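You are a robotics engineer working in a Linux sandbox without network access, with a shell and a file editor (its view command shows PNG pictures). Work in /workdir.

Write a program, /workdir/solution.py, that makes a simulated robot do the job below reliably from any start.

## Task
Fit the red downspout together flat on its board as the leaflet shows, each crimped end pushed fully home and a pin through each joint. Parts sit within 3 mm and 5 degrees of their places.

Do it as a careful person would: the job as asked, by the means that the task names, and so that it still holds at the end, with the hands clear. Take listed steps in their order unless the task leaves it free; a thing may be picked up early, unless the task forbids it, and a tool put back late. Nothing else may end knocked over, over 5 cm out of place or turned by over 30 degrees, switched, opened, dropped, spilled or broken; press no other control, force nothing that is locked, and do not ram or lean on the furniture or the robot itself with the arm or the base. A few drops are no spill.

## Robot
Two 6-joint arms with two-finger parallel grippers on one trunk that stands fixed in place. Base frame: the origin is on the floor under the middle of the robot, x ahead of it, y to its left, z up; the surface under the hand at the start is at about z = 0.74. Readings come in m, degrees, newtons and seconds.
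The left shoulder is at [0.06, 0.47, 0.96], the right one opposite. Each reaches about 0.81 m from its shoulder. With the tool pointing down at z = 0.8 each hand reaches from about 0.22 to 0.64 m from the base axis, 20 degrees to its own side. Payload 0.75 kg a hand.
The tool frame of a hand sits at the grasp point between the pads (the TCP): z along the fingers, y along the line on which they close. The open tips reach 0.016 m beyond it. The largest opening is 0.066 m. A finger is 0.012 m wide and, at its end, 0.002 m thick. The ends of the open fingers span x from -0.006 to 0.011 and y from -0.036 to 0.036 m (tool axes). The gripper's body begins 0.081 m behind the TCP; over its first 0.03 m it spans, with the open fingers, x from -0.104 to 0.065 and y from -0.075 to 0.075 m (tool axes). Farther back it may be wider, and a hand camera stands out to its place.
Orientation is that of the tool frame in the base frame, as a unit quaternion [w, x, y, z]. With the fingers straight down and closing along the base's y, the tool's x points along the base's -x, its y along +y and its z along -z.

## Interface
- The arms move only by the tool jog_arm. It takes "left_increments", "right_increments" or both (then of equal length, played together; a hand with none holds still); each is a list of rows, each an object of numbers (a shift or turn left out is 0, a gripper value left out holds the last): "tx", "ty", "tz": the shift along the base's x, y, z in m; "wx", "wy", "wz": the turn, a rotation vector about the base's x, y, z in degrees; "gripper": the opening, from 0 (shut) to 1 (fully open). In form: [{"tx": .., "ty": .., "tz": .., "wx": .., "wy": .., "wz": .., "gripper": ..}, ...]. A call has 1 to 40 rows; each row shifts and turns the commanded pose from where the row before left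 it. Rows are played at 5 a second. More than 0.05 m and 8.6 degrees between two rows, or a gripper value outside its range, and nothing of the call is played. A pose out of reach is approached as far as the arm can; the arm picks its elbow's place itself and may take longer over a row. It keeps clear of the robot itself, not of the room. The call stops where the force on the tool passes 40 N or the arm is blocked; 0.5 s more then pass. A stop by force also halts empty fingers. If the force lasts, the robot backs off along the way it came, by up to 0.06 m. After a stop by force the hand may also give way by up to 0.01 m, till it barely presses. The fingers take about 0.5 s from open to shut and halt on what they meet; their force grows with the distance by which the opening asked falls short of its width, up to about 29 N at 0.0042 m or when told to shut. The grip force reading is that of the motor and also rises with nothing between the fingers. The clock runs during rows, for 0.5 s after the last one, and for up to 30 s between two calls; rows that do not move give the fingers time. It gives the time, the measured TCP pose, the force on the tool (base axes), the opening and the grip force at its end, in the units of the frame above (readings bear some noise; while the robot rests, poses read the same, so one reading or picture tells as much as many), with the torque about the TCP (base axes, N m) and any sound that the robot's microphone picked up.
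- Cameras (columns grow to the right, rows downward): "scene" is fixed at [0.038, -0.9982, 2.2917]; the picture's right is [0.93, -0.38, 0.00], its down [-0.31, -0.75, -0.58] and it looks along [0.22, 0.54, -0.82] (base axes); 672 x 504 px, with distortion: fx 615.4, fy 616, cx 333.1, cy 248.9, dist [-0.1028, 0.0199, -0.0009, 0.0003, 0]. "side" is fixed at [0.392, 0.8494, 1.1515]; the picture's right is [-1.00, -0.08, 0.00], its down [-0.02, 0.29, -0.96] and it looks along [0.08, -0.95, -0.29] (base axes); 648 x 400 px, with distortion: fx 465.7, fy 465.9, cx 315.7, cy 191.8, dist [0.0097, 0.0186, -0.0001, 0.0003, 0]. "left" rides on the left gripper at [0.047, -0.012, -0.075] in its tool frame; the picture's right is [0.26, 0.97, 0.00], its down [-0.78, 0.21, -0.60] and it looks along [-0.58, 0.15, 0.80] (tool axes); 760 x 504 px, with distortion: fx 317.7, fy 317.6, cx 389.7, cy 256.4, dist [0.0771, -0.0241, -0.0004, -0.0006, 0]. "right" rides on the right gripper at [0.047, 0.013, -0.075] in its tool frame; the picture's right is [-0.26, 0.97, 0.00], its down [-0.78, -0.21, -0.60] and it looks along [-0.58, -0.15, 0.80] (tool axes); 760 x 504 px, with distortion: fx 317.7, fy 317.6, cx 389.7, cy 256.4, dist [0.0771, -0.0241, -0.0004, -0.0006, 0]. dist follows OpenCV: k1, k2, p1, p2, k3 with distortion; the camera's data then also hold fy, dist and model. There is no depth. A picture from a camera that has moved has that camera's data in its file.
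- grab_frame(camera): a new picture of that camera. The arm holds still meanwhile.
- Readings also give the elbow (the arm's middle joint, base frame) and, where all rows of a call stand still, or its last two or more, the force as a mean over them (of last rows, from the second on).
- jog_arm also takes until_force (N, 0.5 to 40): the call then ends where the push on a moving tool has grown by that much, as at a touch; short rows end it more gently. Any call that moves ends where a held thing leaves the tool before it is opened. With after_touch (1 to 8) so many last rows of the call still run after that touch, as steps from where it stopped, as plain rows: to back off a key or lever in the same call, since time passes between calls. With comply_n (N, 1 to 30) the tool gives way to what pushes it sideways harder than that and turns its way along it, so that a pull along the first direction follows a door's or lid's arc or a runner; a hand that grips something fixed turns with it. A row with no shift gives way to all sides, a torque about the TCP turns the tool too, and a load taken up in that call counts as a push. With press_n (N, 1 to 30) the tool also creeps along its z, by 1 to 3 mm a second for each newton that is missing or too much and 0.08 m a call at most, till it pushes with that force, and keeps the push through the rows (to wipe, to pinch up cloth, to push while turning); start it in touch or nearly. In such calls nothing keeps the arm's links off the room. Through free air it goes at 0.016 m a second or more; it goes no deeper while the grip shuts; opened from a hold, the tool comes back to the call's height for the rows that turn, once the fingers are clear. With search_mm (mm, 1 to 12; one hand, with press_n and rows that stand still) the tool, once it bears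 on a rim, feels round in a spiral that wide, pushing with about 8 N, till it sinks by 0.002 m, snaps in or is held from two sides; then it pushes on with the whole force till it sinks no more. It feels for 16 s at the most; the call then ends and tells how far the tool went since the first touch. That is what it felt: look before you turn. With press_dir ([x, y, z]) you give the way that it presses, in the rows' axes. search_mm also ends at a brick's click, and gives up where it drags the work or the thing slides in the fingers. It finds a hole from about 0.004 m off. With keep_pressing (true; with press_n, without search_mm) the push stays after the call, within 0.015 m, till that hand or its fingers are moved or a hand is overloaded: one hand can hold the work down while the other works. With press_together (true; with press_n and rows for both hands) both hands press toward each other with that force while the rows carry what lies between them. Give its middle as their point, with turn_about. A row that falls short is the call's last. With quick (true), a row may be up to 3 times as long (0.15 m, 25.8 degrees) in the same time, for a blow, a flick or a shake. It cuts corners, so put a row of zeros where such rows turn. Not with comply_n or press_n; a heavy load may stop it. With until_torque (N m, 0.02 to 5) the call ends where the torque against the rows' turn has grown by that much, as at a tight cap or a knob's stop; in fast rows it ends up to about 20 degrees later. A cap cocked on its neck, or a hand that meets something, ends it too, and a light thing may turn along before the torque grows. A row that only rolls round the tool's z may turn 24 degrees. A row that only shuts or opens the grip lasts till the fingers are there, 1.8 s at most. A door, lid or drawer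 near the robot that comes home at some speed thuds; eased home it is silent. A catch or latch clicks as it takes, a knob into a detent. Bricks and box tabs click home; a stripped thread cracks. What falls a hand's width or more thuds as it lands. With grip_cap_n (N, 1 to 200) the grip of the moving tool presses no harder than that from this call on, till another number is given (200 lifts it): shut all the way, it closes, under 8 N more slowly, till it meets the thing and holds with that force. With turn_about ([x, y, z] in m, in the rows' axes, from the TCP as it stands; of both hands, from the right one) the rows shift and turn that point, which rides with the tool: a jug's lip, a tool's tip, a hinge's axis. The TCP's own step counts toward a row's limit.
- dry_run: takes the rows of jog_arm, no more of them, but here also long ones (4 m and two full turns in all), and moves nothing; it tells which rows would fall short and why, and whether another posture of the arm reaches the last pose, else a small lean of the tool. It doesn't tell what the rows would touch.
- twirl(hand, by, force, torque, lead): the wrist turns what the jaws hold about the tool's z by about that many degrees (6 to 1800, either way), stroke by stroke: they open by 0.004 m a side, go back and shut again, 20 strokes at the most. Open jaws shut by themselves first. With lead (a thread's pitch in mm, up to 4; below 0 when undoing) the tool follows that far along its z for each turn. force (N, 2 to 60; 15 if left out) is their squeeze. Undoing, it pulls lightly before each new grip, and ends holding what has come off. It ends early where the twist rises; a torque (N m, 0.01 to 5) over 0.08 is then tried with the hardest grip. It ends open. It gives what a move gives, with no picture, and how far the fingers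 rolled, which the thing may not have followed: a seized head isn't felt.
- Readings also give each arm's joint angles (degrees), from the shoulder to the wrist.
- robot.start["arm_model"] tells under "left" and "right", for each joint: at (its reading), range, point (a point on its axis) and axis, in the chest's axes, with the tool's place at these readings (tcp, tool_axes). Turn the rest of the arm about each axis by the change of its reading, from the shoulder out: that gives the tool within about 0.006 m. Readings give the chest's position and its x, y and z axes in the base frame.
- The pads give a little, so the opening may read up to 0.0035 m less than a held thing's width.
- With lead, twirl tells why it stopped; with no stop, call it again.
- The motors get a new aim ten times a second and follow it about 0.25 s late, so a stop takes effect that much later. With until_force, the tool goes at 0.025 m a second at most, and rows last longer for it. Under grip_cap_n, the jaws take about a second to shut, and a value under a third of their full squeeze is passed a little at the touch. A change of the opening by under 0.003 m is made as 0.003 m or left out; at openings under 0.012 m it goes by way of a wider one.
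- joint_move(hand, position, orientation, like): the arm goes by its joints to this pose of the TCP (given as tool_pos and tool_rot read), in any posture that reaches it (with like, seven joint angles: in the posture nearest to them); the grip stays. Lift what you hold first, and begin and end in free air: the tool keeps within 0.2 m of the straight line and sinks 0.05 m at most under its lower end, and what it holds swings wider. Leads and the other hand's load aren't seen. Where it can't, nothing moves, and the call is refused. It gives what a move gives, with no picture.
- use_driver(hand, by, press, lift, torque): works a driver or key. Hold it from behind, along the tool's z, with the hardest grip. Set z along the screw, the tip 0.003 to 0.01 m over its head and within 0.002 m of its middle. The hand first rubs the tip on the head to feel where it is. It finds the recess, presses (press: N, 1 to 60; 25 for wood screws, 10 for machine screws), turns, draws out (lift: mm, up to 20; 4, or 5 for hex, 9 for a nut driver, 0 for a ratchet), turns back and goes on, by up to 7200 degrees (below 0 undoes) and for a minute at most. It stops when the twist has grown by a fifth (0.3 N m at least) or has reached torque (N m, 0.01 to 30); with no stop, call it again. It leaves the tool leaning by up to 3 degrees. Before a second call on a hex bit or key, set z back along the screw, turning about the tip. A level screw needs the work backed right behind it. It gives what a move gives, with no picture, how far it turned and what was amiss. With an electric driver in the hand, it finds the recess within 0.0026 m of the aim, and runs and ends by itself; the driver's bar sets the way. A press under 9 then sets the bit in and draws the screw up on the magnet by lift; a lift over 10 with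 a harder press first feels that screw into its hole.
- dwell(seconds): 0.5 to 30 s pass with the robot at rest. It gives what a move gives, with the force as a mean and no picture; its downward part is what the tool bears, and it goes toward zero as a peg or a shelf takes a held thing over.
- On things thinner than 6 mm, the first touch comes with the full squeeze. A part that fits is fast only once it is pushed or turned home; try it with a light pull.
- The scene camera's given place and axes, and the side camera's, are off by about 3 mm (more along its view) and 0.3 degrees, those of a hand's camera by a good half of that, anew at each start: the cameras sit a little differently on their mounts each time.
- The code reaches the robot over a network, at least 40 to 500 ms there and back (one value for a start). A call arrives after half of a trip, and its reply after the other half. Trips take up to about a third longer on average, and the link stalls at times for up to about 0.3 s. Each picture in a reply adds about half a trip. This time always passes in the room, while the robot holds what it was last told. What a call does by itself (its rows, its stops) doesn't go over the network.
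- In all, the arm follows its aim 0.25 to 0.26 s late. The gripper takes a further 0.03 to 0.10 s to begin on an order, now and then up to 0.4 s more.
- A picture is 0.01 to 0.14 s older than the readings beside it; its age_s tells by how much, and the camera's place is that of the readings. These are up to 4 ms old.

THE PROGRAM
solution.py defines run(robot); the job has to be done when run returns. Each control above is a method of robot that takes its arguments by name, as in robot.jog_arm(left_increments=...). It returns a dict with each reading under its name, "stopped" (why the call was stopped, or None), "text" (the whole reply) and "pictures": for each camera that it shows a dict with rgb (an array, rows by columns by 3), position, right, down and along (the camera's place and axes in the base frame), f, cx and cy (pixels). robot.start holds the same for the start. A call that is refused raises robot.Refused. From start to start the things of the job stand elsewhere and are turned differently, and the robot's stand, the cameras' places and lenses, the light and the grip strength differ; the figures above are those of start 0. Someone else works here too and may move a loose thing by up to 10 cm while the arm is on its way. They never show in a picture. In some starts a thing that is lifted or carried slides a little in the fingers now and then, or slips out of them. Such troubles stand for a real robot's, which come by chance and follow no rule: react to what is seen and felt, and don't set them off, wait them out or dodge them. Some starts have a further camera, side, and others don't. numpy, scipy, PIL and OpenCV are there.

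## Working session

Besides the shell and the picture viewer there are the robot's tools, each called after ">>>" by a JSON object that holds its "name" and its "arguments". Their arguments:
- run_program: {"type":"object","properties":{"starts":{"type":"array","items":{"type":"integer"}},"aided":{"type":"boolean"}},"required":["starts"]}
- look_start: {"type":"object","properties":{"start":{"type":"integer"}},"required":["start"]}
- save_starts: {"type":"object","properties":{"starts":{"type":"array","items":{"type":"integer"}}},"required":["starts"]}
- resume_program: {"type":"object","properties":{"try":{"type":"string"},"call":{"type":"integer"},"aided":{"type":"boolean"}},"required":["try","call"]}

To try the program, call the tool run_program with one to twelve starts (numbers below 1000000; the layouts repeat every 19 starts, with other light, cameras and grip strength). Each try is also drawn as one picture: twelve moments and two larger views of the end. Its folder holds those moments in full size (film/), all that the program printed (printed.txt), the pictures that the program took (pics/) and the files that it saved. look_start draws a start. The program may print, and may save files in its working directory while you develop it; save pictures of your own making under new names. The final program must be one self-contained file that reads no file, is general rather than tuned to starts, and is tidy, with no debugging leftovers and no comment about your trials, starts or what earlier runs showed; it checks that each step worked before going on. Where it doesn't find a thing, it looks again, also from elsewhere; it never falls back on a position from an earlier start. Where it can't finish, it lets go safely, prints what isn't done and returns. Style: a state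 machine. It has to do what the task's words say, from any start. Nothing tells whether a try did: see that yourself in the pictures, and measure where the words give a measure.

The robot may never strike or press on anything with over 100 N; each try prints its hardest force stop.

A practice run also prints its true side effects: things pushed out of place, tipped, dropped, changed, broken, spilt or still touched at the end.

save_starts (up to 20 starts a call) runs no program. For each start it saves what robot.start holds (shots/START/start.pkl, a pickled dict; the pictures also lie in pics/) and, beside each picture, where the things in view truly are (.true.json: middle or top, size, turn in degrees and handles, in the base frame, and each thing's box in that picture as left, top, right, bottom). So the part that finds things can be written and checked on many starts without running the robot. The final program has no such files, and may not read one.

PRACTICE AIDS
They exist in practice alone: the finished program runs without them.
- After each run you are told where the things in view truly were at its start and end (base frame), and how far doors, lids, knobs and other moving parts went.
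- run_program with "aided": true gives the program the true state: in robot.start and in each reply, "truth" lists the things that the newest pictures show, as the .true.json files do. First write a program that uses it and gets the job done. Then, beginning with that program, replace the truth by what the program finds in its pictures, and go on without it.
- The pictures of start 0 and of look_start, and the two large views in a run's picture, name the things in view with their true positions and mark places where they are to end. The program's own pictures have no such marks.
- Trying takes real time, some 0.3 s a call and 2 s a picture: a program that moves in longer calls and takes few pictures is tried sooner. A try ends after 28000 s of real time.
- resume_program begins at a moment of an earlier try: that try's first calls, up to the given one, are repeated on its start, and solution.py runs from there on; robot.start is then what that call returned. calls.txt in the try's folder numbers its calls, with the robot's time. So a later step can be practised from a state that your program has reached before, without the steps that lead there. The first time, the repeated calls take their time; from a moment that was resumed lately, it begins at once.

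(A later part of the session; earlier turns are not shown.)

```bash
cd /workdir; cat src/f_find.py
```

```text
# ---------------------------------------------------------------- finding things

def sweep(evidence, step, stamp, reach, yaws):
    """Lays a stamp (a function of points and its place) on each cell at each yaw. Returns each cell's best score and yaw."""
    side = int(reach / step)
    points = grid([[-side * step] * 2, [(side + 0.5) * step] * 2], step, BOARD_Z + HALF_HEIGHT)
    best, turn = np.full(evidence.shape, -np.inf), np.zeros(evidence.shape)
    for yaw in yaws:
        score = cv2.filter2D(evidence.astype(np.float32), -1, stamp(points, np.array([0, 0, yaw])).astype(np.float32),
                             borderType=cv2.BORDER_CONSTANT)
        turn[score > best] = yaw
        best = np.maximum(best, score)
    return best, turn


def peaks(score, turn, points, least, apart, most):
    """The best scores of a sweep, and their places."""
    found, score = [], score.copy()
    while len(found) < most and score.max() > least:
        cell = np.unravel_index(score.argmax(), score.shape)
        found.append((score[cell], np.r_[points[cell][:2], turn[cell]]))
        score[np.linalg.norm(points - points[cell], axis=-1) < apart] = -np.inf
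    return found


def soft(inside, step):
    return np.clip(inside / step + 0.5, 0, 1)


def find_board(views):
    step = 0.004
    points = grid(AREA, step, BOARD_Z)
    wood = sum(v.sample(v.wood, points) for v in views)
    other = sum(v.sample(v.open & ~v.wood, points) for v in views)
    evidence = (wood - other) / (wood + other + 0.5)
    swept = sweep(evidence * step**2, step, lambda p, place: soft(on_board(place, p), step), 0.5, np.arange(-12, 12.1, 0.5))
    found = peaks(*swept, points, 1.5 * BOARD_HALF.prod(), 1, 1)
    return found[0][1] if found else None


def on_board(board, points):
    """How far points lie inside the board's edge."""
    return (BOARD_HALF - np.abs(to_local(board, points)[..., :2])).min(-1)


def grazing(part, place, origins, slopes):
    """How far rays pass by a part; slopes are their runs for a unit of height."""
    heights = np.linspace(BOARD_Z, TOP_Z, 21) + np.zeros((len(origins), 1))
    for _ in range(2):
        d = part.distance(origins[:, None] + (heights - origins[:, 2:])[..., None] * slopes[:, None], place)
        heights = np.take_along_axis(heights, d.argmin(1)[:, None], 1) + np.linspace(-0.003, 0.003, 7)
    return d.min(1)


def find_hole(view, part, place):
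    """Where a view shows the hole at a part's mouth, and how sharply, or None."""
    step, middle = 0.0004, part.hole(place)
    sight = view.place - middle
    pixel = np.linalg.norm(sight) / view.lens[0, 0]
    if sight[2] < 0.5 * np.linalg.norm(sight) or pixel > 0.0012:
        return None
    points = to_world(place, grid([[-0.014, -0.008], [0.0141, 0.0081]], step, HOLE_Z) + [HOLE_INSET, 0, 0])
    if view.sample(view.red, points).mean() < 0.4 or view.sample(np.ones(view.red.shape), points).min() < 1:
        return None
    patch = view.sample(view.rgb, points)
    ribs = np.median(patch, axis=0)
    dark = 1 - patch[..., 0] / (ribs[..., 0] + 1)
    wood = (patch[..., 1] - patch[..., 2] - ribs[..., 1] + ribs[..., 2]) / (ribs[..., 0] + 1) * 3
    odd = np.clip(np.maximum(dark, wood) / 0.5, 0, 1)
    x, y = np.mgrid[-13:14, -13:14] * step
    radius = np.hypot(x, y)
    disc = radius < HOLE_RADIUS
    ring = ((radius > HOLE_RADIUS + 0.001) & (radius < 0.0053)) * np.where(np.abs(x) < 0.002, 5, 1)     # a seam runs on sideways
    score = cv2.filter2D(odd, -1, disc / disc.sum() - ring / ring.sum(), borderType=cv2.BORDER_REPLICATE)[10:-10, 9:-9]
    if score.max() < 0.45:
        return None
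    spot = points[10:-10, 9:-9].reshape(-1, 3)[score.argmax()]
    weight = np.clip(odd - 0.3, 0, 0.4) * (np.linalg.norm(points - spot, axis=-1) < HOLE_RADIUS + 0.0015)
    spread = 0.0002 + 0.3 * pixel * (sight @ sight) / sight[2]**2
    return np.tensordot(weight, points, 2) / weight.sum(), spread


def fit_part(part, place, views, others, reach):
    """Fits a part to the red outlines and to its hole, from a place that is off by up to reach.

    Returns the place, the count of outline rays that it explains less those that it blocks, and the holes seen."""
    origins, slopes, pixels = (np.concatenate(a) for a in zip(*(v.outline() for v in views)))
    middle = to_world(place, np.r_[part.station(part.length / 2)[:2], BOARD_Z + HALF_HEIGHT])
    passing = origins + (middle[2] - origins[:, 2:]) * slopes - middle
    keep = np.flatnonzero(np.linalg.norm(np.cross(passing, slopes), axis=1) < 0.14 * np.linalg.norm(slopes, axis=1))
    keep = keep[grazing(part, place, origins[keep], slopes[keep]) < reach * 1.5 + 0.005]
    every = 1 + len(keep) // 500
    origins, slopes, pixels = origins[keep[::every]], slopes[keep[::every]], pixels[keep[::every]]
    own = np.ones(len(origins), bool)
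    for other in others:
        own &= np.abs(grazing(other, other.place, origins, slopes)) > 0.002
    blurred = 0.0003 + 0.7 * pixels * np.linalg.norm(origins - middle, axis=1)
    nudges, holes, prior = np.diag([0.0004, 0.0004, 0.3]), [], place
    trust = (0.0016 / reach)**2
    for stage, scale in enumerate(np.r_[np.geomspace(reach, 0.001, 6), 0.0005, 0.0005, 0.0005]):
        miss = grazing(part, place, origins, slopes)
        slope = np.stack([grazing(part, place + n, origins, slopes) - miss for n in nudges], 1)
        spread = np.maximum(blurred, scale)
        weight = own * (1 + (miss / spread / 2)**2)**-2
        weight *= min(1.0, 15 / (weight.sum() + 1e-9)) / spread**2
        normal = (slope.T * weight) @ slope + (trust + 0.002) * np.eye(3)
        pull = trust * (prior - place) / nudges.diagonal() - (slope.T * weight) @ miss
        if stage == 6 and not part.pinned:
            holes = [h for h in (find_hole(v, part, place) for v in views) if h]
            if holes:
                spots = np.array([spot for spot, _ in holes] + [part.hole(place)] * (len(holes) < 3))
                agreed = spots[np.linalg.norm(spots[:, None] - spots, axis=2).sum(1).argmin()]
                holes = [h for h in holes if np.linalg.norm(h[0] - agreed) < 0.0015]
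        for spot, spread in holes:
            slope = np.stack([part.hole(place + n) - part.hole(place) for n in nudges], 1)
            normal, pull = normal + slope.T @ slope / spread**2, pull + slope.T @ (spot - part.hole(place)) / spread**2
        place = place + nudges @ np.linalg.solve(normal, pull)
    miss = grazing(part, place, origins, slopes) / blurred
    return place, every * (np.exp(-miss**2 / 3) @ own - 2 * (miss < -3).sum()), len(holes)


def best_fit(part, guesses, views, others):
    """The place that the views bear out best, from some guesses, and whether the part can be there."""
    fits = [fit_part(part, guess, views, others, 0.014) for guess in guesses]
    place = max(fits, key=lambda fit: (1 + fit[2]) * fit[1])[0]
    place, merit, _ = fit_part(part, place, views, others, 0.005)
    return place, merit > 80 and redness_on_top(part, place, views)[0] > 0.8


def redness_on_top(part, place, views):
    """The share of a part's top that the views show red, and how many tops' worth of it they show."""
    points = to_world(place, part.points([-0.016, 0, 0.016], TOP_Z - 0.004, inset=0.005))[None]
    red = sum(v.sample(v.red, points).mean() for v in views)
    bare = sum(v.sample(v.open & ~v.glare, points).mean() for v in views)
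    return red / (red + bare + 1e-9), red + bare


def occupancy(views, board, known):
    """A map of the board: 1 where a part stands that is none of the known ones, -1 where nothing does."""
    points = grid(AREA, 0.004, TOP_Z - 0.004)
    red = sum(v.sample(v.red, points) for v in views)
    free = sum(np.max([v.sample(v.open & ~v.glare, points)] + [v.sample(v.wood, points - UP * z) for z in (0.03, 0.06)], 0)
               for v in views)
    taken = np.where(on_board(board, points) > -0.02, (red - 1.5 * free) / (red + 1.5 * free + 1), -0.5)
    for part in known:
        taken[part.distance(points - UP * HALF_HEIGHT) < 0.003] = -0.5
    return points, taken


def search_parts(missing, views, board, known):
    """Looks for parts all over the board; all their shapes compete for each red patch. Sets the places found."""
    points, taken = occupancy(views, board, known)
    rivals = []
    for part in {(p.length, p.bend): p for p in missing}.values():
        mouth = invert(part.station((part.length + CRIMP) / 2))

        def stamp(p, place):
            d = part.distance(p, compose(place, mouth))
            return ((d < 0) - 0.3 * ((d > 0.008) & (d < 0.016))) / (d < 0).sum()

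        for _, middle in peaks(*sweep(taken, 0.004, stamp, 0.125, np.arange(0, 360, 6)), points, 0.2, 0.08, 7):
            for flip in (0,) if part.bend else (0, 180):
                place = fit_part(part, compose(middle + [0, 0, flip], mouth), views, known, 0.014)[0]
                place, merit, _ = fit_part(part, place, views, known, 0.005)
                if merit > 80 and redness_on_top(part, place, views)[0] > 0.7:
                    rivals.append((merit, part, place))
    placed = list(known)
    for _, shape, place in sorted(rivals, key=lambda r: -r[0]):
        core = to_world(place, shape.points([0], BOARD_Z + HALF_HEIGHT, inset=CRIMP + 0.005))
        alike = [p for p in missing if (p.length, p.bend) == (shape.length, shape.bend) and p not in placed]
        if alike and all(other.distance(core).min() > 0 for other in placed):
            alike[0].place = place
            placed.append(alike[0])


def pin_stamp(points, place, sight):
    """What a lying pin adds to the board's yellowness, seen along a line: its body is orange, its shank and button are metal."""
    heights = np.linspace(-0.9, 0.9, 7) * PIN_RADIUS
    x, y, _ = np.moveaxis(to_local(place, points), -1, 0)
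    dx, dy, _ = np.outer(heights / sight[2], sight @ rot_z(place[2])).T
    inside = -box_distance(np.abs(x[..., None] + dx) - PIN_BODY / 2, np.hypot(y[..., None] + dy, heights) - PIN_RADIUS)
    body, around, over = (soft(d, 0.001) for d in (inside.max(-1), inside.max(-1) + 0.0045, inside[..., 3:].max(-1)))
    line = soft(np.minimum(0.002 - np.abs(y), PIN_BODY / 2 + PIN_SHANK - 0.001 - np.abs(x)), 0.001)
    metal = line * soft(x + PIN_BODY / 2 + PIN_BUTTON, 0.001) * (1 - over)
    bare = line * (x < -PIN_BODY / 2 - PIN_BUTTON - 0.002) * (1 - around)
    return ((1.5 * body - 0.5 * around) * (1 - metal) - 3 * metal + 2 * bare) / body.sum()


def hidden(view, spot, parts):
    """Whether a part, or a pin that stands in it, is between a camera and a spot on the board."""
    line = spot + np.outer(np.linspace(0, TOP_Z + 0.03 - spot[2], 30), (view.place - spot) / (view.place - spot)[2])
    return any(p.distance(line).min() < 0.002 or p.pinned and p.pin_distance(line).min() < 0.012 for p in parts)


def fit_pin(views, guess, reach, parts, trust=0.0):
    """The merit and place of the pin that the best of the views show within reach of a guess, or None.
    Trust is how much the guess's direction is favoured."""
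    step, spot = 0.0007, np.r_[guess[:2], PIN_Z]
    patch = grid([spot[:2] - reach - 0.027, spot[:2] + reach + 0.027], step, PIN_Z)
    near, shown = norm(patch - spot) < reach, []
    for view in views:
        sight = view.place - spot
        weight = view.sample(view.lit, patch) * (sight[2] / (sight @ sight))**3
        if weight[near].any() and not hidden(view, spot, parts):
            shown.append((weight[near].mean(), sight, weight, np.clip(view.sample(view.yellowness, patch) / 0.3, -1, 1)))
    if not shown:
        return None
    shares, sights, weights, yellowness = map(np.array, zip(*sorted(shown, key=lambda s: -s[0])[:3]))
    evidence = (weights * yellowness).sum(0) / (weights.sum(0) + 0.02 * weights.max())

    def stamp(points, place):
        favour = 1 + trust * np.cos(np.radians(place[2] - guess[2]))
        return favour * np.average([pin_stamp(points, place, sight) for sight in sights], 0, shares)

    score, turn = sweep(evidence, step, stamp, 0.026, np.arange(0, 360, 3))
    return next(iter(peaks(np.where(near, score, 0), turn, patch, 0.6 if trust else 0.74, 1, 1)), None)


def find_pins(views, board, parts):
    """Places of the lying pins that the views show, the surest first."""
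    points = grid(AREA, 0.002, PIN_Z)
    orange = sum(v.sample(v.orange, points) for v in views)
    share = blur(orange / (orange + sum(v.sample(v.wood & ~v.orange, points) for v in views) + 0.2), 2)
    share[on_board(board, points) < 0] = 0
    found = filter(None, (fit_pin(views, spot, 0.009, parts) for _, spot in peaks(share, share * 0, points, 0.3, 0.018, 14)))
    places = []
    for _, place in sorted(found, key=lambda pin: -pin[0]):
        if all(norm(place[:2] - other[:2]) > 0.012 for other in places):
            places.append(place)
    return places


def astray(view, pin, parts):
    """Whether a view shows wood where much of a pin's body should lie."""
    body = to_world(pin.place, [[[x, y, PIN_Z] for x in (-0.008, 0, 0.008) for y in (-0.004, 0, 0.004)]])
    sight = view.place - body[0, 4]
    if norm(sight) > 0.33 or sight[2] < 0.6 * norm(sight) or hidden(view, body[0, 4], parts):
        return False
    return view.sample(view.wood & ~view.orange, body).mean() > 0.4 and view.sample(view.lit, body).min() > 0.9


def at_odds(view, board, parts):
    """Whether a view shows red on the board where no part is known, or wood where one is."""
    points = grid(AREA, 0.008, BOARD_Z).reshape(-1, 3)
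    points = points[(on_board(board, points) > 0) & (norm(points - view.place) < 2 * (view.place[2] - BOARD_Z))]
    points = points[view.sample(erode(view.red, 5), points[None])[0] > 0.99] if len(points) else points
    slopes = (points - view.place) / (BOARD_Z - view.place[2])
    stray = np.min([grazing(part, part.place, points, slopes) for part in parts], 0) > 0.01
    tops = [to_world(part.place, part.points([-0.012, 0, 0.012], TOP_Z - 0.004, inset=0.01))[None] for part in parts]
    wood = erode(view.wood & ~view.orange, 5)
    return stray.sum() > 12 or any(view.sample(wood, top).mean() > 0.2 for top in tops)


def slide_in_hand(view, body, axis):
    """How far a view shows a held pin shifted along its axis, or NaN. Its body and axis are given in the tool's axes."""
    p, r = view.arm.true_pose(view.q)
    s, shifts = np.arange(-0.025, 0.03, 0.0005), np.arange(-0.008, 0.0081, 0.0005)
    orange = view.sample(view.orange, (p + (body + np.outer(s, axis)) @ r.T)[None])[0]
    off = np.abs(s - shifts[:, None] - 0.0006) - PIN_BODY / 2
    inner, metal = (off < 0) * 1.0, ((off > 0) & (off < 0.004)) * 1.0
    score = inner @ orange / inner.sum(1) - metal @ orange / metal.sum(1)
    return shifts[score > score.max() - 0.02].mean() if score.max() > 0.5 else np.nan


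def pin_stands(view, part):
    """Whether a view shows a pin standing in a part's hole; None if that is out of sight."""
    sight = view.place - part.hole()
    points = grid([part.hole()[:2] - 0.014, part.hole()[:2] + 0.0141], 0.001, TOP_Z + 0.013)
    if sight[2] < 0.35 * norm(sight) or norm(sight) > 0.36 or view.sample(view.red | view.lit | view.orange, points).mean() < 0.65:
        return None
    near = norm(points[..., :2] - part.hole()[:2]) < 0.008
    return blur(view.sample(view.orange, points), 3)[near].max() > 0.3


def find_button(view, part):
    """Where a view from above shows the top of the pin in a part's hole, a grey button in an orange ring, or None."""
    step, middle = 0.0005, np.r_[part.hole()[:2], BUTTON_Z]
    sight = view.place - middle
    if sight[2] < 0.72 * norm(sight):
        return None
    points = grid([middle[:2] - 0.022, middle[:2] + 0.0221], step, BUTTON_Z)
    radius = np.hypot(*np.mgrid[-13:14, -13:14]) * step
    ring, disc = (radius > 0.0035) & (radius < PIN_RADIUS), radius < 0.0025
    score = cv2.filter2D(view.sample(view.orange, points - UP * PIN_BUTTON), -1, ring / ring.sum())
    score *= cv2.filter2D(view.sample(~view.orange & ~view.red, points), -1, disc / disc.sum())
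    if score.max() < 0.35:
        return None
    spot, blue = points.reshape(-1, 3)[score.argmax()], view.sample(view.rgb[..., 2], points)
    for _ in range(2):
        near, rim = norm(points - spot) < 0.0042, norm(points - spot) > 0.0034
        low, high = np.median(blue[near & rim]), blue[near].max()
        weight = near * np.clip((blue - low) / (high - low + 1) - 0.5, 1e-6, 0.25)
        spot = np.tensordot(weight, points, 2) / weight.sum()
    return spot


def gap_in_view(view, mouth):
    """The width of the dark line that a view shows before a part's mouth; None if that is out of sight."""
    step, sight = 0.0003, view.place - to_world(mouth.place, [0, 0, TOP_Z])
    points = to_world(mouth.place, grid([[-0.011, -0.014], [0.0081, 0.0141]], step, TOP_Z - 0.0005))
    if sight[2] < 0.55 * norm(sight) or norm(sight) > 0.3 or view.sample(view.red | view.lit, points[[0, -1]]).mean() < 0.95:
        return None
    patch = view.sample(view.rgb[..., 0], points)
    level = np.minimum(np.median(patch[:12], axis=0), np.median(patch[-12:], axis=0))
    dark = np.median(1 - patch / (level + 1), axis=1)
    return np.clip(dark[10:-10] - 0.04, 0, None).sum() * step / 0.55


def dark_line(views, mouth):
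    """The width of the gap before a part's mouth, by all the views that show it, or None."""
    widths = [width for width in (gap_in_view(view, mouth) for view in views) if width is not None]
    return np.median(widths) if widths else None
```

```bash
cd /workdir; cat src/h_moves.py
```

```text
# ---------------------------------------------------------------- planning

class Carry:
    """A hand takes a thing and brings it through some places, at a lift."""

    def __init__(self, hand, thing, grasp, places, lift, cost):
        self.hand, self.thing, self.grasp, self.places, self.lift, self.cost = hand, thing, grasp, places, lift, cost

    def passes(self, world):
        """Whether the move is clear of the things of a world."""
        ends = [reach_cost(self.hand, self.thing, self.places[0], self.grasp, world, False),
                reach_cost(self.hand, self.thing, self.places[-1], self.grasp, world, False),
                pose_cost(self.hand, tool_poses(self.grasp.pose, self.places, self.lift), self.grasp.width, world)]
        return np.isfinite(ends).all() and world.room(self.thing, self.places, self.lift).min() > 0.008


def track(thing, stops):
    """Places a few centimetres or degrees apart, on which a thing's middle goes straight from stop to stop."""
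    middles = [compose(stop, thing.middle) for stop in stops]
    places = [stops[0]]
    for a, b in zip(middles, middles[1:]):
        count = 1 + int(max(norm(b[:2] - a[:2]) / 0.015, abs(b[2] - a[2]) / 8))
        places += [compose(a + (b - a) * (k + 1) / count, -thing.middle) for k in range(count)]
    return np.array(places)


def tracks(thing, start, goal, world):
    """Ways for a thing between two places that are clear of all others, with their lifts and costs, the low ones first."""
    turn = wrap(goal[2] - start[2])
    ends = [np.r_[goal[:2], start[2] + t] for t in (turn, turn - 360 * np.sign(turn)) if abs(t) < 250]
    margin = min(0.012, world.room(thing, [start, goal], CARRY_LIFTS[0]).min() - 0.001)
    a, b = to_world(start, thing.middle), to_world(goal, thing.middle)
    detours = sorted(itertools.product([0.5, 0.15, 0.85], [0, -0.04, 0.04, -0.08, 0.08, -0.13, 0.13], [0, -0.06, 0.06], [0.5, 0, 1]),
                     key=lambda d: np.hypot(d[1], d[2]))
    for lift, extra, ways in ((CARRY_LIFTS[0], 0, detours), (CARRY_LIFTS[1], 3, detours[:1])):
        for end in ends:
            found = 0
            for share, dx, dy, turned in ways:
                via = compose(a + (b - a) * share + [dx, dy, start[2] + (end[2] - start[2]) * turned], -thing.middle)
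                places = track(thing, [start, via, end])
                if world.room(thing, places, lift).min() > margin and min(
                        on_board(world.board, compose(p, thing.middle)) for p in places) > 0.02:
                    yield places, lift, extra + 5 * np.hypot(dx, dy)
                    found += 1
                    if found == 4:
                        break


def plan_carry(hands, thing, goal, world, taking=None):
    """The best way to bring a thing to a goal in one grasp, or None. taking keeps each hand's costs at the start."""
    world, taking, best = world.without(thing), {} if taking is None else taking, None
    usable = []
    for hand in hands if world.room(thing, thing.place) > -0.004 else ():       # not while it sticks in another part
        if hand not in taking:
            grasps = grasps_of(hand, thing)
            cost = grasps.cost + reach_cost(hand, thing, thing.place, grasps, world)
            taking[hand] = grasps[np.isfinite(cost)], cost[np.isfinite(cost)]
        grasps, cost = taking[hand]
        cost = cost + reach_cost(hand, thing, goal, grasps, world, False)
        order = np.argsort(cost)[:min(12, np.isfinite(cost).sum())]
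        if len(order):
            usable.append((hand, grasps[order], cost[order]))
    for places, lift, extra in tracks(thing, thing.place, goal, world) if usable else ():
        if best and best.cost < extra + 1 + min(cost[0] for _, _, cost in usable):
            break
        for hand, grasps, cost in usable:
            total = extra + cost + 0.5 * pose_cost(hand, tool_poses(grasps.pose, places, lift), grasps.width, world)
            k = total.argmin()
            if total[k] < (best.cost if best else np.inf):
                best = Carry(hand, thing, grasps[[k]], places, lift, total[k])
    return best


def plan_push(hands, part, start, goal, world, crimp_first, riders=()):
    """The best way to slide a part into a joint, or None. The fingers guide it best on the stretch that goes first.
    Riders are the parts that hang on it and go along."""
    world, best = world.without(part), None
    leading = along(part.station(part.length * crimp_first)[2])
    for hand in hands:
        grasps = part_grasps(hand, part)
        cost = grasps.cost + 4 * np.abs(grasps.pose[1][..., 1] @ leading)
        cost += reach_cost(hand, part, start, grasps, world) + reach_cost(hand, part, goal, grasps, world.without(*riders))
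        if cost.min() < (best.cost if best else np.inf):
            best = Carry(hand, part, grasps[[cost.argmin()]], np.array([start, goal]), 0.0, cost.min())
    return best


def free_places(thing, world, reserved, yaw):
    """Places where a thing can be put aside, clear of the reserved things too; those near it and near the yaw first."""
    x, y, turn = combinations(np.arange(-0.14, 0.13, 0.025), np.arange(-0.4, 0.41, 0.025), np.arange(0, 360, 20))
    middles = to_world(world.board, np.c_[x, y, turn])
    places = middles - np.c_[apply(rot_z(turn), thing.middle)[:, :2], 0 * turn]
    far = norm(middles[:, :2] - to_world(thing.place, thing.middle)[:2])
    places = places[np.argsort(far + np.abs(wrap(turn - yaw)) * 0.0005)]
    world = world.without(thing).plus(*reserved)
    tight = []
    for some in np.array_split(places, 40):
        room = world.room(thing, some)
        tight += [place for place in some[(room > 0.014) & (room <= 0.028)]]
        yield from (place for place in some[room > 0.028] if world.holds(thing, place) > 0.015)
    yield from (place for place in tight if world.holds(thing, place) > 0.005)


def plan_aside(hands, thing, world, reserved, suits, yaw=None, tries=250):
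    """A move of a thing to a free place that suits, or None."""
    taking, best, left = {}, None, tries
    for place in free_places(thing, world, reserved, thing.place[2] if yaw is None else yaw):
        if len(taking) == len(hands) and not any(len(cost) for _, cost in taking.values()) or left <= 0:
            break
        left -= 0.1
        worth = suits(place)
        if np.isfinite(worth):
            move = plan_carry(hands, thing, place, world, taking)
            left -= 1
            if move and (best is None or move.cost + worth < best[0]):
                best, left = (move.cost + worth, move), min(left, 8)


def plan_fetch(hands, thing, goal, world):
    """A move that brings a thing to a goal, or to a place from which a second move does. None if there is none."""
    move = plan_carry(hands, thing, goal, world)
    rest = world.without(thing)
    giving = [(hand, grasps_of(hand, thing)) for hand in hands]
    giving = [(hand, grasps[np.isfinite(reach_cost(hand, thing, goal, grasps, rest, False))]) for hand, grasps in giving]
    if move and move.lift == CARRY_LIFTS[0] or not any(len(grasps.cost) for _, grasps in giving):
        return move

    def suits(place):
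        if not any(np.isfinite(reach_cost(hand, thing, place, grasps, rest)).any() for hand, grasps in giving):
            return np.inf
        onward = plan_carry(hands, thing.at(place), goal, rest)
        return onward.cost if onward else np.inf

    return move or plan_aside(hands, thing, world, [], suits, goal[2])


def pin_poses(grasp, hole, yaws, depths):
    """The tool's poses with a pin in this grasp upright over a hole, for each yaw (rows) and depth of its tip (columns)."""
    upright = rot_z(np.asarray(yaws, float))[:, None] @ rot_y(90) @ rot(0, 180)
    tip = hole - UP * np.reshape(depths, (-1, 1))
    return tip + upright @ (grasp[0] - [PIN_BODY / 2 + PIN_SHANK, 0, PIN_Z]), upright @ grasp[1] + np.zeros((len(tip), 1, 1))


def plan_drive(hand, part, grasp, world):
    """The cost and yaw of the best way to push a pin in this grasp into a part's hole."""
    yaws = np.arange(0, 360, 6)
    poses = pin_poses(grasp, part.hole(), yaws, [PIN_SHANK - 0.003, 0, -0.035])
    cost = pose_cost(hand, poses, PIN_OPENING, world) + np.nan_to_num(hand.joints(poses)[:, 1, 4]) / 25
    return cost.min(), yaws[cost.argmin()]


def drive_costs(hand, part, world):
    """What pinning a part's hole costs in each of the driving grasps."""
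    costs = {lean: plan_drive(hand, part, (p, r), world)[0] for lean, p, r in zip(DRIVING_GRASPS.lean, *DRIVING_GRASPS.pose)}
    return DRIVING_GRASPS.cost + [costs[lean] for lean in DRIVING_GRASPS.lean]


class Planner:
    """Decides on the next move from where the things are."""

    def __init__(self, hands, board, parts, pins):
        self.hands, self.parts, self.pins = hands, parts, pins
        self.world = World(board, parts + pins)

    def joined(self, moving, fixed):
        """Whether the crimp is in its mouth, or the two are lined up for it."""
        gap, offset, kink = seam(self.parts, moving, fixed)
        play = np.clip(gap, 0, CRIMP) / CRIMP
        return -0.006 < gap < LINE_UP + 0.02 and abs(offset) < 0.005 + 0.004 * play and abs(kink) < 7 + 10 * play

    def fitted(self, moving, fixed):
        return self.parts[max(moving, fixed)].pinned or self.joined(moving, fixed) and seam(self.parts, moving, fixed)[0] < ENTERED

    def built(self):
        """The steps that are done as far as a crimp in its mouth."""
        return list(itertools.takewhile(lambda step: self.fitted(*step), STEPS))

    def loose(self):
        fast = [ANCHOR] + [moving for moving, _ in self.built()]
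        return [part for i, part in enumerate(self.parts) if i not in fast] + self.pins

    def workable(self, anchor):
        """Whether the downspout fits on the board round the long pipe at this place, with its joints and holes in reach."""
        final, lined_up = assembly(self.parts, anchor)
        bare = World(self.world.board, [])
        if any(bare.holds(p, p.place) < 0.002 or bare.room(p, p.place) < 0.003 for p in final + lined_up):
            return False
        pushes = (plan_push(self.hands, p, p.place, final[i].place, bare, i < ANCHOR) for p, (i, _) in zip(lined_up, STEPS))
        holes = (min(drive_costs(hand, final[i], bare).min() for hand in self.hands) for i in PIN_ORDER)
        return all(pushes) and all(np.isfinite(cost) for cost in holes)

    def site(self, thing):
        """The parts, lined up and fitted, that go in before a thing is needed."""
        final, lined_up = assembly(self.parts, self.parts[ANCHOR].place)
        order = [moving for moving, _ in STEPS]
        count = next((k for k, i in enumerate(order) if self.parts[i] is thing), len(order))
        return [final[i] for i in [ANCHOR] + order[:count]] + lined_up[len(self.built()):count]

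    def making_way(self, plan, thing, depth=2):
        """The first move of a plan (a function of the world), or else a move of something that is in its way."""
        moves = plan(self.world)
        if moves or not depth:
            return moves and moves[0]
        loose = [t for t in self.loose() if t is not thing]
        moves = plan(self.world.without(*loose))
        for other in loose if moves else ():
            if any(not m.passes(World(self.world.board, [other])) for m in moves):
                move = self.put_aside(other, moves, depth - 1)
                if move:
                    return move
        return None

    def put_aside(self, thing, moves=(), depth=1, hands=None, dearest=np.inf):
        """A move that takes a thing off the site and out of the way of some moves; a pin is laid ready for use."""
        reserved = self.site(thing) + [m.thing.at(m.places[-1]) for m in moves]
        later = self.world.without(thing, *self.parts).plus(*reserved)

        def suits(place):
            if not all(m.passes(World(self.world.board, [thing.at(place)])) for m in moves):
                return np.inf
            if isinstance(thing, Part):
                return min(reach_cost(h, thing, place, part_grasps(h, thing), later).min() for h in self.hands)
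            costs = np.array([reach_cost(h, thing, place, DRIVING_GRASPS[[0]], later).min() for h in hands or self.hands])
            return costs.min() + 0.7 * np.isinf(costs).sum() if costs.min() < 1.5 else np.inf

        def plan(world):
            move = plan_aside(self.hands, thing, world, reserved, suits)
            return [move] if move and move.cost < dearest else None

        return self.making_way(plan, thing, depth)

    def lay_anchor(self):
        """A move of the long pipe towards a place where the downspout can be built."""
        pipe = self.parts[ANCHOR]
        x, y = combinations(np.arange(0.135, 0.07, -0.01), np.arange(-0.02, 0.12, 0.02))
        places = [compose(self.world.board, [a, b, -90]) for a, b in zip(x, y)]
        bare = World(self.world.board, [pipe])
        for goal in sorted(places, key=lambda p: norm(p[:2] - pipe.place[:2])):
            if plan_push(self.hands, pipe, goal, goal, bare, True) and self.workable(goal):
                def plan(world):
                    move = plan_fetch(self.hands, pipe, goal, world) if world.without(pipe).room(pipe, goal) > 0.008 else None
                    return move and [move]

                move = self.making_way(plan, pipe)
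                if move:
                    return move
        return None

    def clear_pin(self):
        """A move for a pin that lies where the downspout is built, or that would be harder to take once it is."""
        final, lined_up = assembly(self.parts, self.parts[ANCHOR].place)
        coming = [final[moving] for moving, _ in STEPS[len(self.built()):]] + lined_up[len(self.built()):]
        done = World(self.world.board, final)
        for pin in self.pins:
            later = min((PIN_GRASPS.cost + reach_cost(hand, pin, pin.place, PIN_GRASPS, done)).min() for hand in self.hands)
            if min(part.distance(to_world(pin.place, pin.hull)).min() for part in coming) < 0.008:
                later = np.inf
            for depth in (0, 1) if later > 3 else (0,) if later > 1.2 else ():
                move = self.put_aside(pin, depth=depth, dearest=later - 0.5)
                if move:
                    return move
        return None

    def fit(self, moving, fixed):
        """The next move towards fitting a part: a Carry without lift pushes it home."""
        part, goal = self.parts[moving], home(self.parts, moving, fixed)
        start = part.place if self.joined(moving, fixed) else home(self.parts, moving, fixed, LINE_UP)
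        swept = np.concatenate([to_world(place, part.hull) for place in track(part, [start, np.r_[goal[:2], start[2]]])])
        swept = swept[self.parts[fixed].distance(swept) > 0.004]
        riders = [p for i, p in enumerate(self.parts) if (i - moving) * (moving - fixed) > 0 and p not in self.loose()]

        def plan(world):
            others = World(world.board, [t for t in self.loose() if t in world.things and t is not part])
            push = plan_push(self.hands, part, start, goal, world, moving < fixed, riders)
            if not push or others.clearance(swept).min() < 0.006:
                return None
            if start is part.place:
                return [push]
            fetch = plan_fetch(self.hands, part, start, world)
            return fetch and [fetch, push]

        return self.making_way(plan, part)

    def straighten(self, branch):
        """A push of a branch's last part to its place; the pins make the others follow."""
        *riders, last = (self.parts[i] for i in branch)
        goal = assembly(self.parts, self.parts[ANCHOR].place)[0][branch[-1]].place
        return plan_push(self.hands, last, last.place, goal, self.world, branch[-1] < ANCHOR, riders)

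    def pin(self, index):
        """For a part's hole: a hand, a pin and a grasp to drive it with, or else a move that lays a pin ready."""
        part, best = self.parts[index], (np.inf, None)
        drives = {hand: drive_costs(hand, part, self.world) for hand in self.hands}
        for (hand, drive), pin in itertools.product(drives.items(), self.pins):
            cost = drive + reach_cost(hand, pin, pin.place, DRIVING_GRASPS, self.world.without(pin))
            if cost.min() < best[0]:
                best = cost.min(), (hand, pin, DRIVING_GRASPS[[cost.argmin()]])
        able = sorted((hand for hand in self.hands if np.isfinite(drives[hand].min())), key=lambda h: drives[h].min())
        if not able or best[0] < drives[able[0]].min() + 2.5:
            return best[1]
        pins = sorted(self.pins, key=lambda pin: norm(pin.place[:2] - able[0].shoulder[:2]))
        move = next(filter(None, (self.put_aside(pin, hands=able[:1]) for pin in pins)), best[1])
        return move or next(filter(None, (self.put_aside(pin) for pin in pins)), None)
```

```bash
cd /workdir; cat src/a_geom.py src/b_arm.py src/c_view.py
```

```text
"""Fits the red downspout together on its board and pins its joints.

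Lengths are in metres and angles in degrees. A pose is a pair (position, rotation matrix).
"""
import collections
import copy
import enum
import itertools

import cv2
import numpy as np
from scipy.optimize import least_squares
from scipy.spatial.transform import Rotation

# ---------------------------------------------------------------- geometry

UP = np.array([0.0, 0.0, 1.0])
DOWN = np.diag([-1.0, 1.0, -1.0])


def rot(axis, angles):
    """Rotation matrices about one of the three axes."""
    i, j = (axis + 1) % 3, (axis + 2) % 3
    c, s = np.cos(np.radians(angles)), np.sin(np.radians(angles))
    m = np.zeros(np.shape(angles) + (3, 3))
    m[..., axis, axis], m[..., i, i], m[..., j, j], m[..., j, i], m[..., i, j] = 1, c, c, s, -s
    return m


def rot_y(angles):
    return rot(1, angles)


def rot_z(angles):
    return rot(2, angles)


def apply(matrices, vectors):
    return (matrices @ np.asarray(vectors, float)[..., None])[..., 0]


def to_matrix(turn):
    return Rotation.from_rotvec(np.array(turn, float), degrees=True).as_matrix()


def to_turn(matrix):
    return Rotation.from_matrix(matrix).as_rotvec(degrees=True)


def norm(v):
    return np.linalg.norm(v, axis=-1)


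def wrap(a):
    return (a + 180) % 360 - 180


def heading(v):
    return np.degrees(np.arctan2(v[..., 1], v[..., 0]))


def along(yaw):
    return rot_z(yaw)[..., 0]


def attitude(yaw, lean=0.0, roll=0.0):
    """Fingers down, then leaning out towards yaw, then rolled about themselves."""
    return rot_z(yaw) @ rot_y(-lean) @ DOWN @ rot_z(roll)


def blend(a, b, t):
    return a[0] + (b[0] - a[0]) * t, to_matrix(to_turn(b[1] @ a[1].T) * t) @ a[1]


def between(a, b, count):
    return a[..., None, :] + (b - a)[..., None, :] * np.linspace(0, 1, count)[:, None]


def combinations(*values):
    """All combinations of some lists of numbers, as one array for each list."""
    return np.array(list(itertools.product(*values)), float).T


# ---------------------------------------------------------------- the arms

SIDES = {'left': 1, 'right': -1}
UPPER_ARM = np.array([0.0595, 0.0, 0.3])
FOREARM = 0.3
WRIST_TO_TCP = 0.1998
FULL_OPENING = 0.066
JOINT_LOW = np.array([-150, -60, 27, -140, 11, -168])
JOINT_HIGH = np.array([150, 68, 165, 140, 122, 168])
CAMERA_PLACE = np.array([0.04715, -0.01248, -0.07538])     # on the left hand, in tool axes
CAMERA_AXES = np.array([[0.2557, 0.9668, 0.0], [-0.7757, 0.2052, -0.5968], [-0.577, 0.1526, 0.8024]]).T
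# Spread of the errors of an arm: joint zeros, base shift, base tilt, camera shift, camera turn.
ERROR_SPREAD = np.array([2.0] * 6 + [0.004, 0.004, 0.01] + [0.25] * 2 + [0.002] * 3 + [0.2] * 3)


class Arm:
    """Kinematics of one arm. 'Read' poses are the robot's own, 'true' ones are corrected."""

    def __init__(self, side):
        self.side, self.sign = side, SIDES[side]
        self.shoulder = np.array([0.06, 0.47 * self.sign, 0.96])
        mirror = np.diag([1.0, self.sign, 1.0])
        axes = mirror @ CAMERA_AXES @ np.diag([self.sign, 1.0, 1.0])
        self.mount = mirror @ CAMERA_PLACE, Rotation.from_matrix(axes).as_matrix()
        self.errors = np.zeros(len(ERROR_SPREAD))
        self.width = FULL_OPENING
        self.load = np.zeros((0, 4))              # spheres round what it holds, in tool axes
        self.shunned = []                         # joint angles at which a grasp has failed
        self.tint = 0.19, 0.31, np.log(160)       # how its camera shows the board: redness, yellowness, light

    def read_pose(self, q):
        r = rot_z(q[..., 0]) @ rot_y(q[..., 1])
        p = self.shoulder + r @ UPPER_ARM
        r = r @ rot_y(q[..., 2])
        p = p + r[..., 2] * FOREARM
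        r = r @ rot_z(q[..., 3]) @ rot_y(q[..., 4]) @ rot_z(q[..., 5])
        return p + r[..., 2] * WRIST_TO_TCP, r

    def read_joints(self, pose):
        """Joint angles for a read pose; they are NaN out of reach."""
        w = pose[0] - pose[1][..., 2] * WRIST_TO_TCP - self.shoulder
        d, upper = norm(w), norm(UPPER_ARM)
        d = np.where((d > 0.15) & (d < upper + FOREARM - 1e-5), d, np.nan)
        crank = np.degrees(np.arctan2(UPPER_ARM[0], UPPER_ARM[2]))
        q0 = heading(w)
        q1 = np.degrees(np.arccos(w[..., 2] / d) - np.arccos((upper**2 + d * d - FOREARM**2) / (2 * upper * d))) - crank
        q2 = 180 - np.degrees(np.arccos((upper**2 + FOREARM**2 - d * d) / (2 * upper * FOREARM))) + crank
        m = rot_y(-q1 - q2) @ rot_z(-q0) @ pose[1]
        q4 = np.degrees(np.arccos(np.clip(m[..., 2, 2], -1, 1)))
        return np.stack([q0, q1, q2, heading(m[..., 2]), q4, heading(m[..., 2, :] * [-1, 1, 0])], -1)

    def true_pose(self, q, errors=None):
        e = self.errors if errors is None else errors
        p, r = self.read_pose(q + e[:6])
        tilt = to_matrix([e[9], e[10], 0])
        return self.shoulder + e[6:9] + (p - self.shoulder) @ tilt.T, tilt @ r

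    def joints(self, pose):
        """Joint readings at which the tool truly has this pose."""
        e = self.errors
        tilt = to_matrix([e[9], e[10], 0])
        return self.read_joints((self.shoulder + (pose[0] - self.shoulder - e[6:9]) @ tilt, tilt.T @ pose[1])) - e[:6]

    def leeway(self, q):
        """How far the joints stay from their limits; below zero they do not get there."""
        return np.nan_to_num(np.minimum(q - JOINT_LOW, JOINT_HIGH - q).min(-1), nan=-99.0)

    def camera_pose(self, q, errors=None):
        e = self.errors if errors is None else errors
        p, r = self.true_pose(q, e)
        return p + r @ (self.mount[0] + e[11:14]), r @ to_matrix(e[14:17]) @ self.mount[1]


# ---------------------------------------------------------------- pictures and calibration

BOARD_Z = 0.752                       # heights are counted so that the board's top lies here
AREA = np.array([[0.2, -0.64], [0.76, 0.64]])


def grid(area, step, z):
    x, y = np.meshgrid(np.arange(area[0][0], area[1][0], step), np.arange(area[0][1], area[1][1], step), indexing='ij')
    return np.stack([x, y, np.full_like(x, z)], -1)


def blur(image, sigma):
    return cv2.GaussianBlur(image, (0, 0), sigma)


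def erode(mask, size):
    return cv2.erode(mask.astype(np.uint8), np.ones((size, size), np.uint8), borderValue=0) > 0


def dilate(mask, size):
    return cv2.dilate(mask.astype(np.uint8), np.ones((size, size), np.uint8)) > 0


class View:
    """A picture from a hand's camera, with the camera's true pose."""

    def __init__(self, arm, picture):
        self.arm, self.rgb = arm, picture['rgb']
        self.lens = np.array([[picture['f'], 0, picture['cx']], [0, picture.get('fy', picture['f']), picture['cy']], [0, 0, 1]])
        self.dist = np.array(picture.get('dist', np.zeros(5)), float)
        axes = Rotation.from_matrix(np.array([picture[k] for k in ('right', 'down', 'along')]).T).as_matrix()
        r = axes @ arm.mount[1].T
        self.q = arm.read_joints((picture['position'] - r @ arm.mount[0], r))
        self.place, self.axes = arm.camera_pose(self.q)
        smooth = np.log(blur(self.rgb.astype(np.float32), 1.0) + 2)
        redness, yellowness, bright = smooth[..., 0] - smooth[..., 1], smooth[..., 1] - smooth[..., 2], smooth[..., 1] > np.log(45)
        tan = (redness > 0.03) & (redness < np.minimum(0.42, yellowness + 0.05)) & (yellowness > 0.18) & bright
        if tan.sum() > 8000:
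            arm.tint = np.median(redness[tan]), np.median(yellowness[tan]), np.median(smooth[tan, 0])
        redness, yellowness, light = redness - arm.tint[0], yellowness - arm.tint[1], smooth[..., 0] - arm.tint[2]
        self.yellowness = yellowness.astype(np.float16)
        self.orange = (redness > 0.16) & (yellowness > 0.11) & (light > -1.3)
        light[self.fingers()] = -np.inf         # they mirror the colours round them
        self.wood = (redness > -0.15) & (redness < np.minimum(0.2, yellowness + 0.14)) & (yellowness > -0.12) & bright & (light > -np.inf)
        self.red = (redness - yellowness > 0.35) & (redness > 0.1) & (light > -1.6)
        self.open = ~self.red & (light > -0.6)
        self.glare = self.open & (blur(self.red.astype(np.float32), 4) > 0.3) & ~self.wood
        self.lit = ~dilate(erode(self.red, 9), 9) & (light > -1.2)                  # thin red is a reflection
        self.ground = self.wood | self.open & (redness < -0.1) & ~erode(dilate(self.red, 15), 15)       # thin grey is a glint
        self.edge = None

    def project(self, points):
        """Pixels of points; those behind or far beside the camera land outside the picture."""
        c = (points - self.place) @ self.axes
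        depth = np.maximum(c[..., 2], 1e-4)
        x, y = c[..., 0] / depth, c[..., 1] / depth
        r2 = np.minimum(x * x + y * y, 2.6)
        k1, k2, p1, p2, k3 = self.dist
        f = 1 + r2 * (k1 + r2 * (k2 + r2 * k3))
        u = x * f + 2 * p1 * x * y + p2 * (r2 + 2 * x * x)
        v = y * f + 2 * p2 * x * y + p1 * (r2 + 2 * y * y)
        return np.stack([self.lens[0, 0] * u + self.lens[0, 2], self.lens[1, 1] * v + self.lens[1, 2]], -1)

    def fingers(self):
        """The pixels that the hand's own fingers may cover."""
        mask, (p, r) = np.zeros(self.rgb.shape[:2], np.uint8), self.arm.true_pose(self.q)
        depth, across, outer = combinations(np.linspace(0, 1, 6), [-1, 1], [0, 1])
        finger = np.c_[0.0025 + across * (0.008 + 0.017 * depth), self.arm.width / 2 - 0.0005 + outer * (0.004 + 0.026 * depth),
                       0.017 - 0.076 * depth]
        for side in (-1, 1):
            cv2.fillConvexPoly(mask, cv2.convexHull(self.project(p + finger * [1, side, 1] @ r.T).astype(np.int32)), 1)
        return mask > 0

    def sample(self, image, points, outside=0.0):
        uv = np.clip(self.project(points), -1e4, 1e4).astype(np.float32)
        flat = uv.reshape(-1, uv.shape[-2], 2)
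        out = cv2.remap(np.asarray(image, np.float32), flat, None, cv2.INTER_LINEAR, borderValue=(outside,) * 4)
        return out.reshape(uv.shape[:-1] + image.shape[2:])

    def outline(self):
        """Rays along which red meets the board or the table: origins, runs for a unit of height, and a pixel's angle."""
        if self.edge is None:
            _, patches, sizes, _ = cv2.connectedComponentsWithStats(self.ground.astype(np.uint8))
            ground = self.ground & (sizes[patches, cv2.CC_STAT_AREA] > 3000)        # small patches show through a pipe, or are glints
            red = blur(self.red.astype(np.float32), 1.5)
            v, u = np.nonzero(self.red & ~erode(self.red, 3))
            out = -np.stack([g[v, u] for g in np.gradient(red)[::-1]], 1)
            steep = np.linalg.norm(out, axis=1)
            out, uv = out / (steep[:, None] + 1e-9), np.c_[u, v].astype(float)

            def beside(image, by):
                return cv2.remap(np.asarray(image, np.float32), (uv + out * by).astype(np.float32)[None, :32000], None, cv2.INTER_LINEAR)[0]

            keep = np.flatnonzero((steep[:32000] > 0.15) & (beside(ground, 3) > 0.5) & (beside(ground, 5) > 0.5)) if len(uv) else []
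            rays = cv2.undistortPoints(np.r_[[[0, 0]], (uv + 1.14 * out)[keep]][:, None], self.lens, self.dist)[1:, 0]
            rays = np.c_[rays, np.ones(len(rays))] @ self.axes.T
            rays = rays[rays[:, 2] < -0.3 * np.linalg.norm(rays, axis=1)]
            self.edge = self.place + 0 * rays, rays / rays[:, 2:], np.full(len(rays), 1 / self.lens[0, 0])
        return self.edge

    def grain(self):
        """Marks in the board's wood grain: places, descriptions, rays and how sharply each is fixed."""
        step, area, wood = 0.001, AREA, erode(self.wood, 5)
        for spacing in (8 * step, step):
            points = grid(area, spacing, BOARD_Z)
            footprint = ((points - self.place)**2).sum(-1) / (self.place[2] - BOARD_Z) / self.lens[0, 0]
            seen = (self.sample(wood, points) > 0.99) & (footprint < 0.003)
            if not seen.any():
                return None
            area = points[seen][:, :2].min(0) - 0.016, points[seen][:, :2].max(0) + 0.016
        seen = seen.astype(np.float32)
        shade = self.sample(np.log(self.rgb.astype(np.float32).sum(2) + 3), points)

        def mean(image, sigma):
            return blur(image * seen, sigma) / (blur(seen, sigma) + 1e-6)

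        band = mean(shade, 1) - mean(shade, 6)
        band = np.clip(band / np.sqrt(mean(band * band, 14) + 0.004**2), -2.5, 2.5) * seen
        image = (128 + 50 * band).astype(np.uint8)
        sift = cv2.SIFT_create(contrastThreshold=0.03, edgeThreshold=30)
        found = {k.pt: k for k in sift.detect(image, erode(seen, 9).astype(np.uint8)) if k.size < 20}
        marks = [cv2.KeyPoint(*k.pt, k.size, 0, k.response, k.octave) for k in found.values()]
        if len(marks) < 20:
            return None
        marks, looks = sift.compute(image, marks)
        cell = np.array([k.pt[::-1] for k in marks])
        places = np.c_[points[0, 0, :2] + (cell - 0.25) * step, np.full(len(cell), BOARD_Z)]
        gx, gy = np.gradient(blur(band, 1))
        i, j = cell.round().astype(int).T
        tensor = np.stack([blur(g, 3)[i, j] for g in (gx * gx, gx * gy, gx * gy, gy * gy)], -1).reshape(-1, 2, 2)
        tensor = tensor / np.trace(tensor, axis1=1, axis2=2)[:, None, None] + 0.04 * np.eye(2)
        spread = np.array([0.0002 + 0.00004 * k.size for k in marks]) + 0.1 * footprint[i, j]
        return places, looks, (places - self.place) @ self.axes, tensor / spread[:, None, None]**2


def match_grain(views, reach):
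    """Pairs of marks that show the same spot of the board: views, rays and weight of each."""
    grains = [(i, g) for i, g in enumerate(v.grain() for v in views) if g is not None]
    pairs = []
    for n, (i, a) in enumerate(grains):
        for j, b in grains[:n]:
            cost = (a[1]**2).sum(1)[:, None] + (b[1]**2).sum(1) - 2 * a[1] @ b[1].T
            gap = np.hypot(a[0][:, None, 0] - b[0][:, 0], a[0][:, None, 1] - b[0][:, 1])
            cost[gap > max(reach, 0.04)] = 1e9
            rows, best = np.arange(len(cost)), cost.argmin(1)
            two = np.partition(cost, 1, axis=1)
            good = (two[:, 0] < 0.6 * two[:, 1]) & (two[:, 0] < 9e4) & (cost.argmin(0)[best] == rows) & (gap[rows, best] < reach)
            if good.sum() >= 12:
                pairs.append((i, j, a[2][good], b[2][best[good]], (a[3][good] + b[3][best[good]]) / 4))
    return pairs


def board_hits(view, rays):
    """Where rays meet the board, and how that changes with a shift and turn of the camera."""
    r = rays @ view.axes.T
    d = r * ((BOARD_Z - view.place[2]) / r[:, 2])[:, None]
    g = np.zeros((len(r), 2, 3))
    g[:, 0, 0] = g[:, 1, 1] = 1
    g[:, :, 2] = -r[:, :2] / r[:, 2:]
    return (view.place + d)[:, :2], np.concatenate([g, np.radians(np.cross(d[:, None], g))], 2)


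def adjust(arms, views, pairs, scales):
    """Fits the arms' errors so that all views agree on the grain. Returns each view's agreeing marks."""
    size, count = len(ERROR_SPREAD), len(views)
    spread = np.r_[np.tile(ERROR_SPREAD, len(arms)), np.tile([0.0002] * 3 + [0.03] * 3, count)]
    x = np.r_[np.concatenate([a.errors for a in arms]), np.zeros(6 * count)]
    for scale in scales:
        chain = np.zeros((6 * count, len(x)))
        for i, view in enumerate(views):
            first, own = size * arms.index(view.arm), size * len(arms) + 6 * i
            p, r = view.arm.camera_pose(view.q)
            for k, nudge in enumerate(np.diag(ERROR_SPREAD * 0.01)):
                p2, r2 = view.arm.camera_pose(view.q, view.arm.errors + nudge)
                chain[6 * i:6 * i + 6, first + k] = np.r_[p2 - p, to_turn(r2 @ r.T)] / nudge[k]
            chain[6 * i:6 * i + 6, own:own + 6] = np.eye(6)
            view.place, view.axes = p + x[own:own + 3], to_matrix(x[own + 3:own + 6]) @ r
        normal, pull, agree = np.zeros((6 * count, 6 * count)), np.zeros(6 * count), np.zeros((count, count))
        for i, j, rays_i, rays_j, weight in pairs:
            (a, da), (b, db) = board_hits(views[i], rays_i), board_hits(views[j], rays_j)
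            miss = np.einsum('ni,nij,nj->n', a - b, weight, a - b)
            slope = np.concatenate([da, -db], 2)
            weighed = weight @ slope / ((1 + miss / scale**2)**2 * scale**2)[:, None, None]
            at = np.r_[6 * i:6 * i + 6, 6 * j:6 * j + 6]
            normal[np.ix_(at, at)] += np.einsum('nia,nib->ab', weighed, slope)
            pull[at] += np.einsum('nia,ni->a', weighed, b - a)
            agree[i, j] = agree[j, i] = (miss < 4).sum()
        information = chain.T @ normal @ chain + np.diag(spread**-2)
        x += np.linalg.solve(information, chain.T @ pull - x / spread**2)
        for k, arm in enumerate(arms):
            arm.errors = x[size * k:size * k + size].copy()
    return agree


def calibrate(arms, views):
    adjust(arms, views, match_grain(views, 0.12), np.geomspace(100, 2, 30))
    return adjust(arms, views, match_grain(views, 0.004), [4, 3] + [2] * 6)
```

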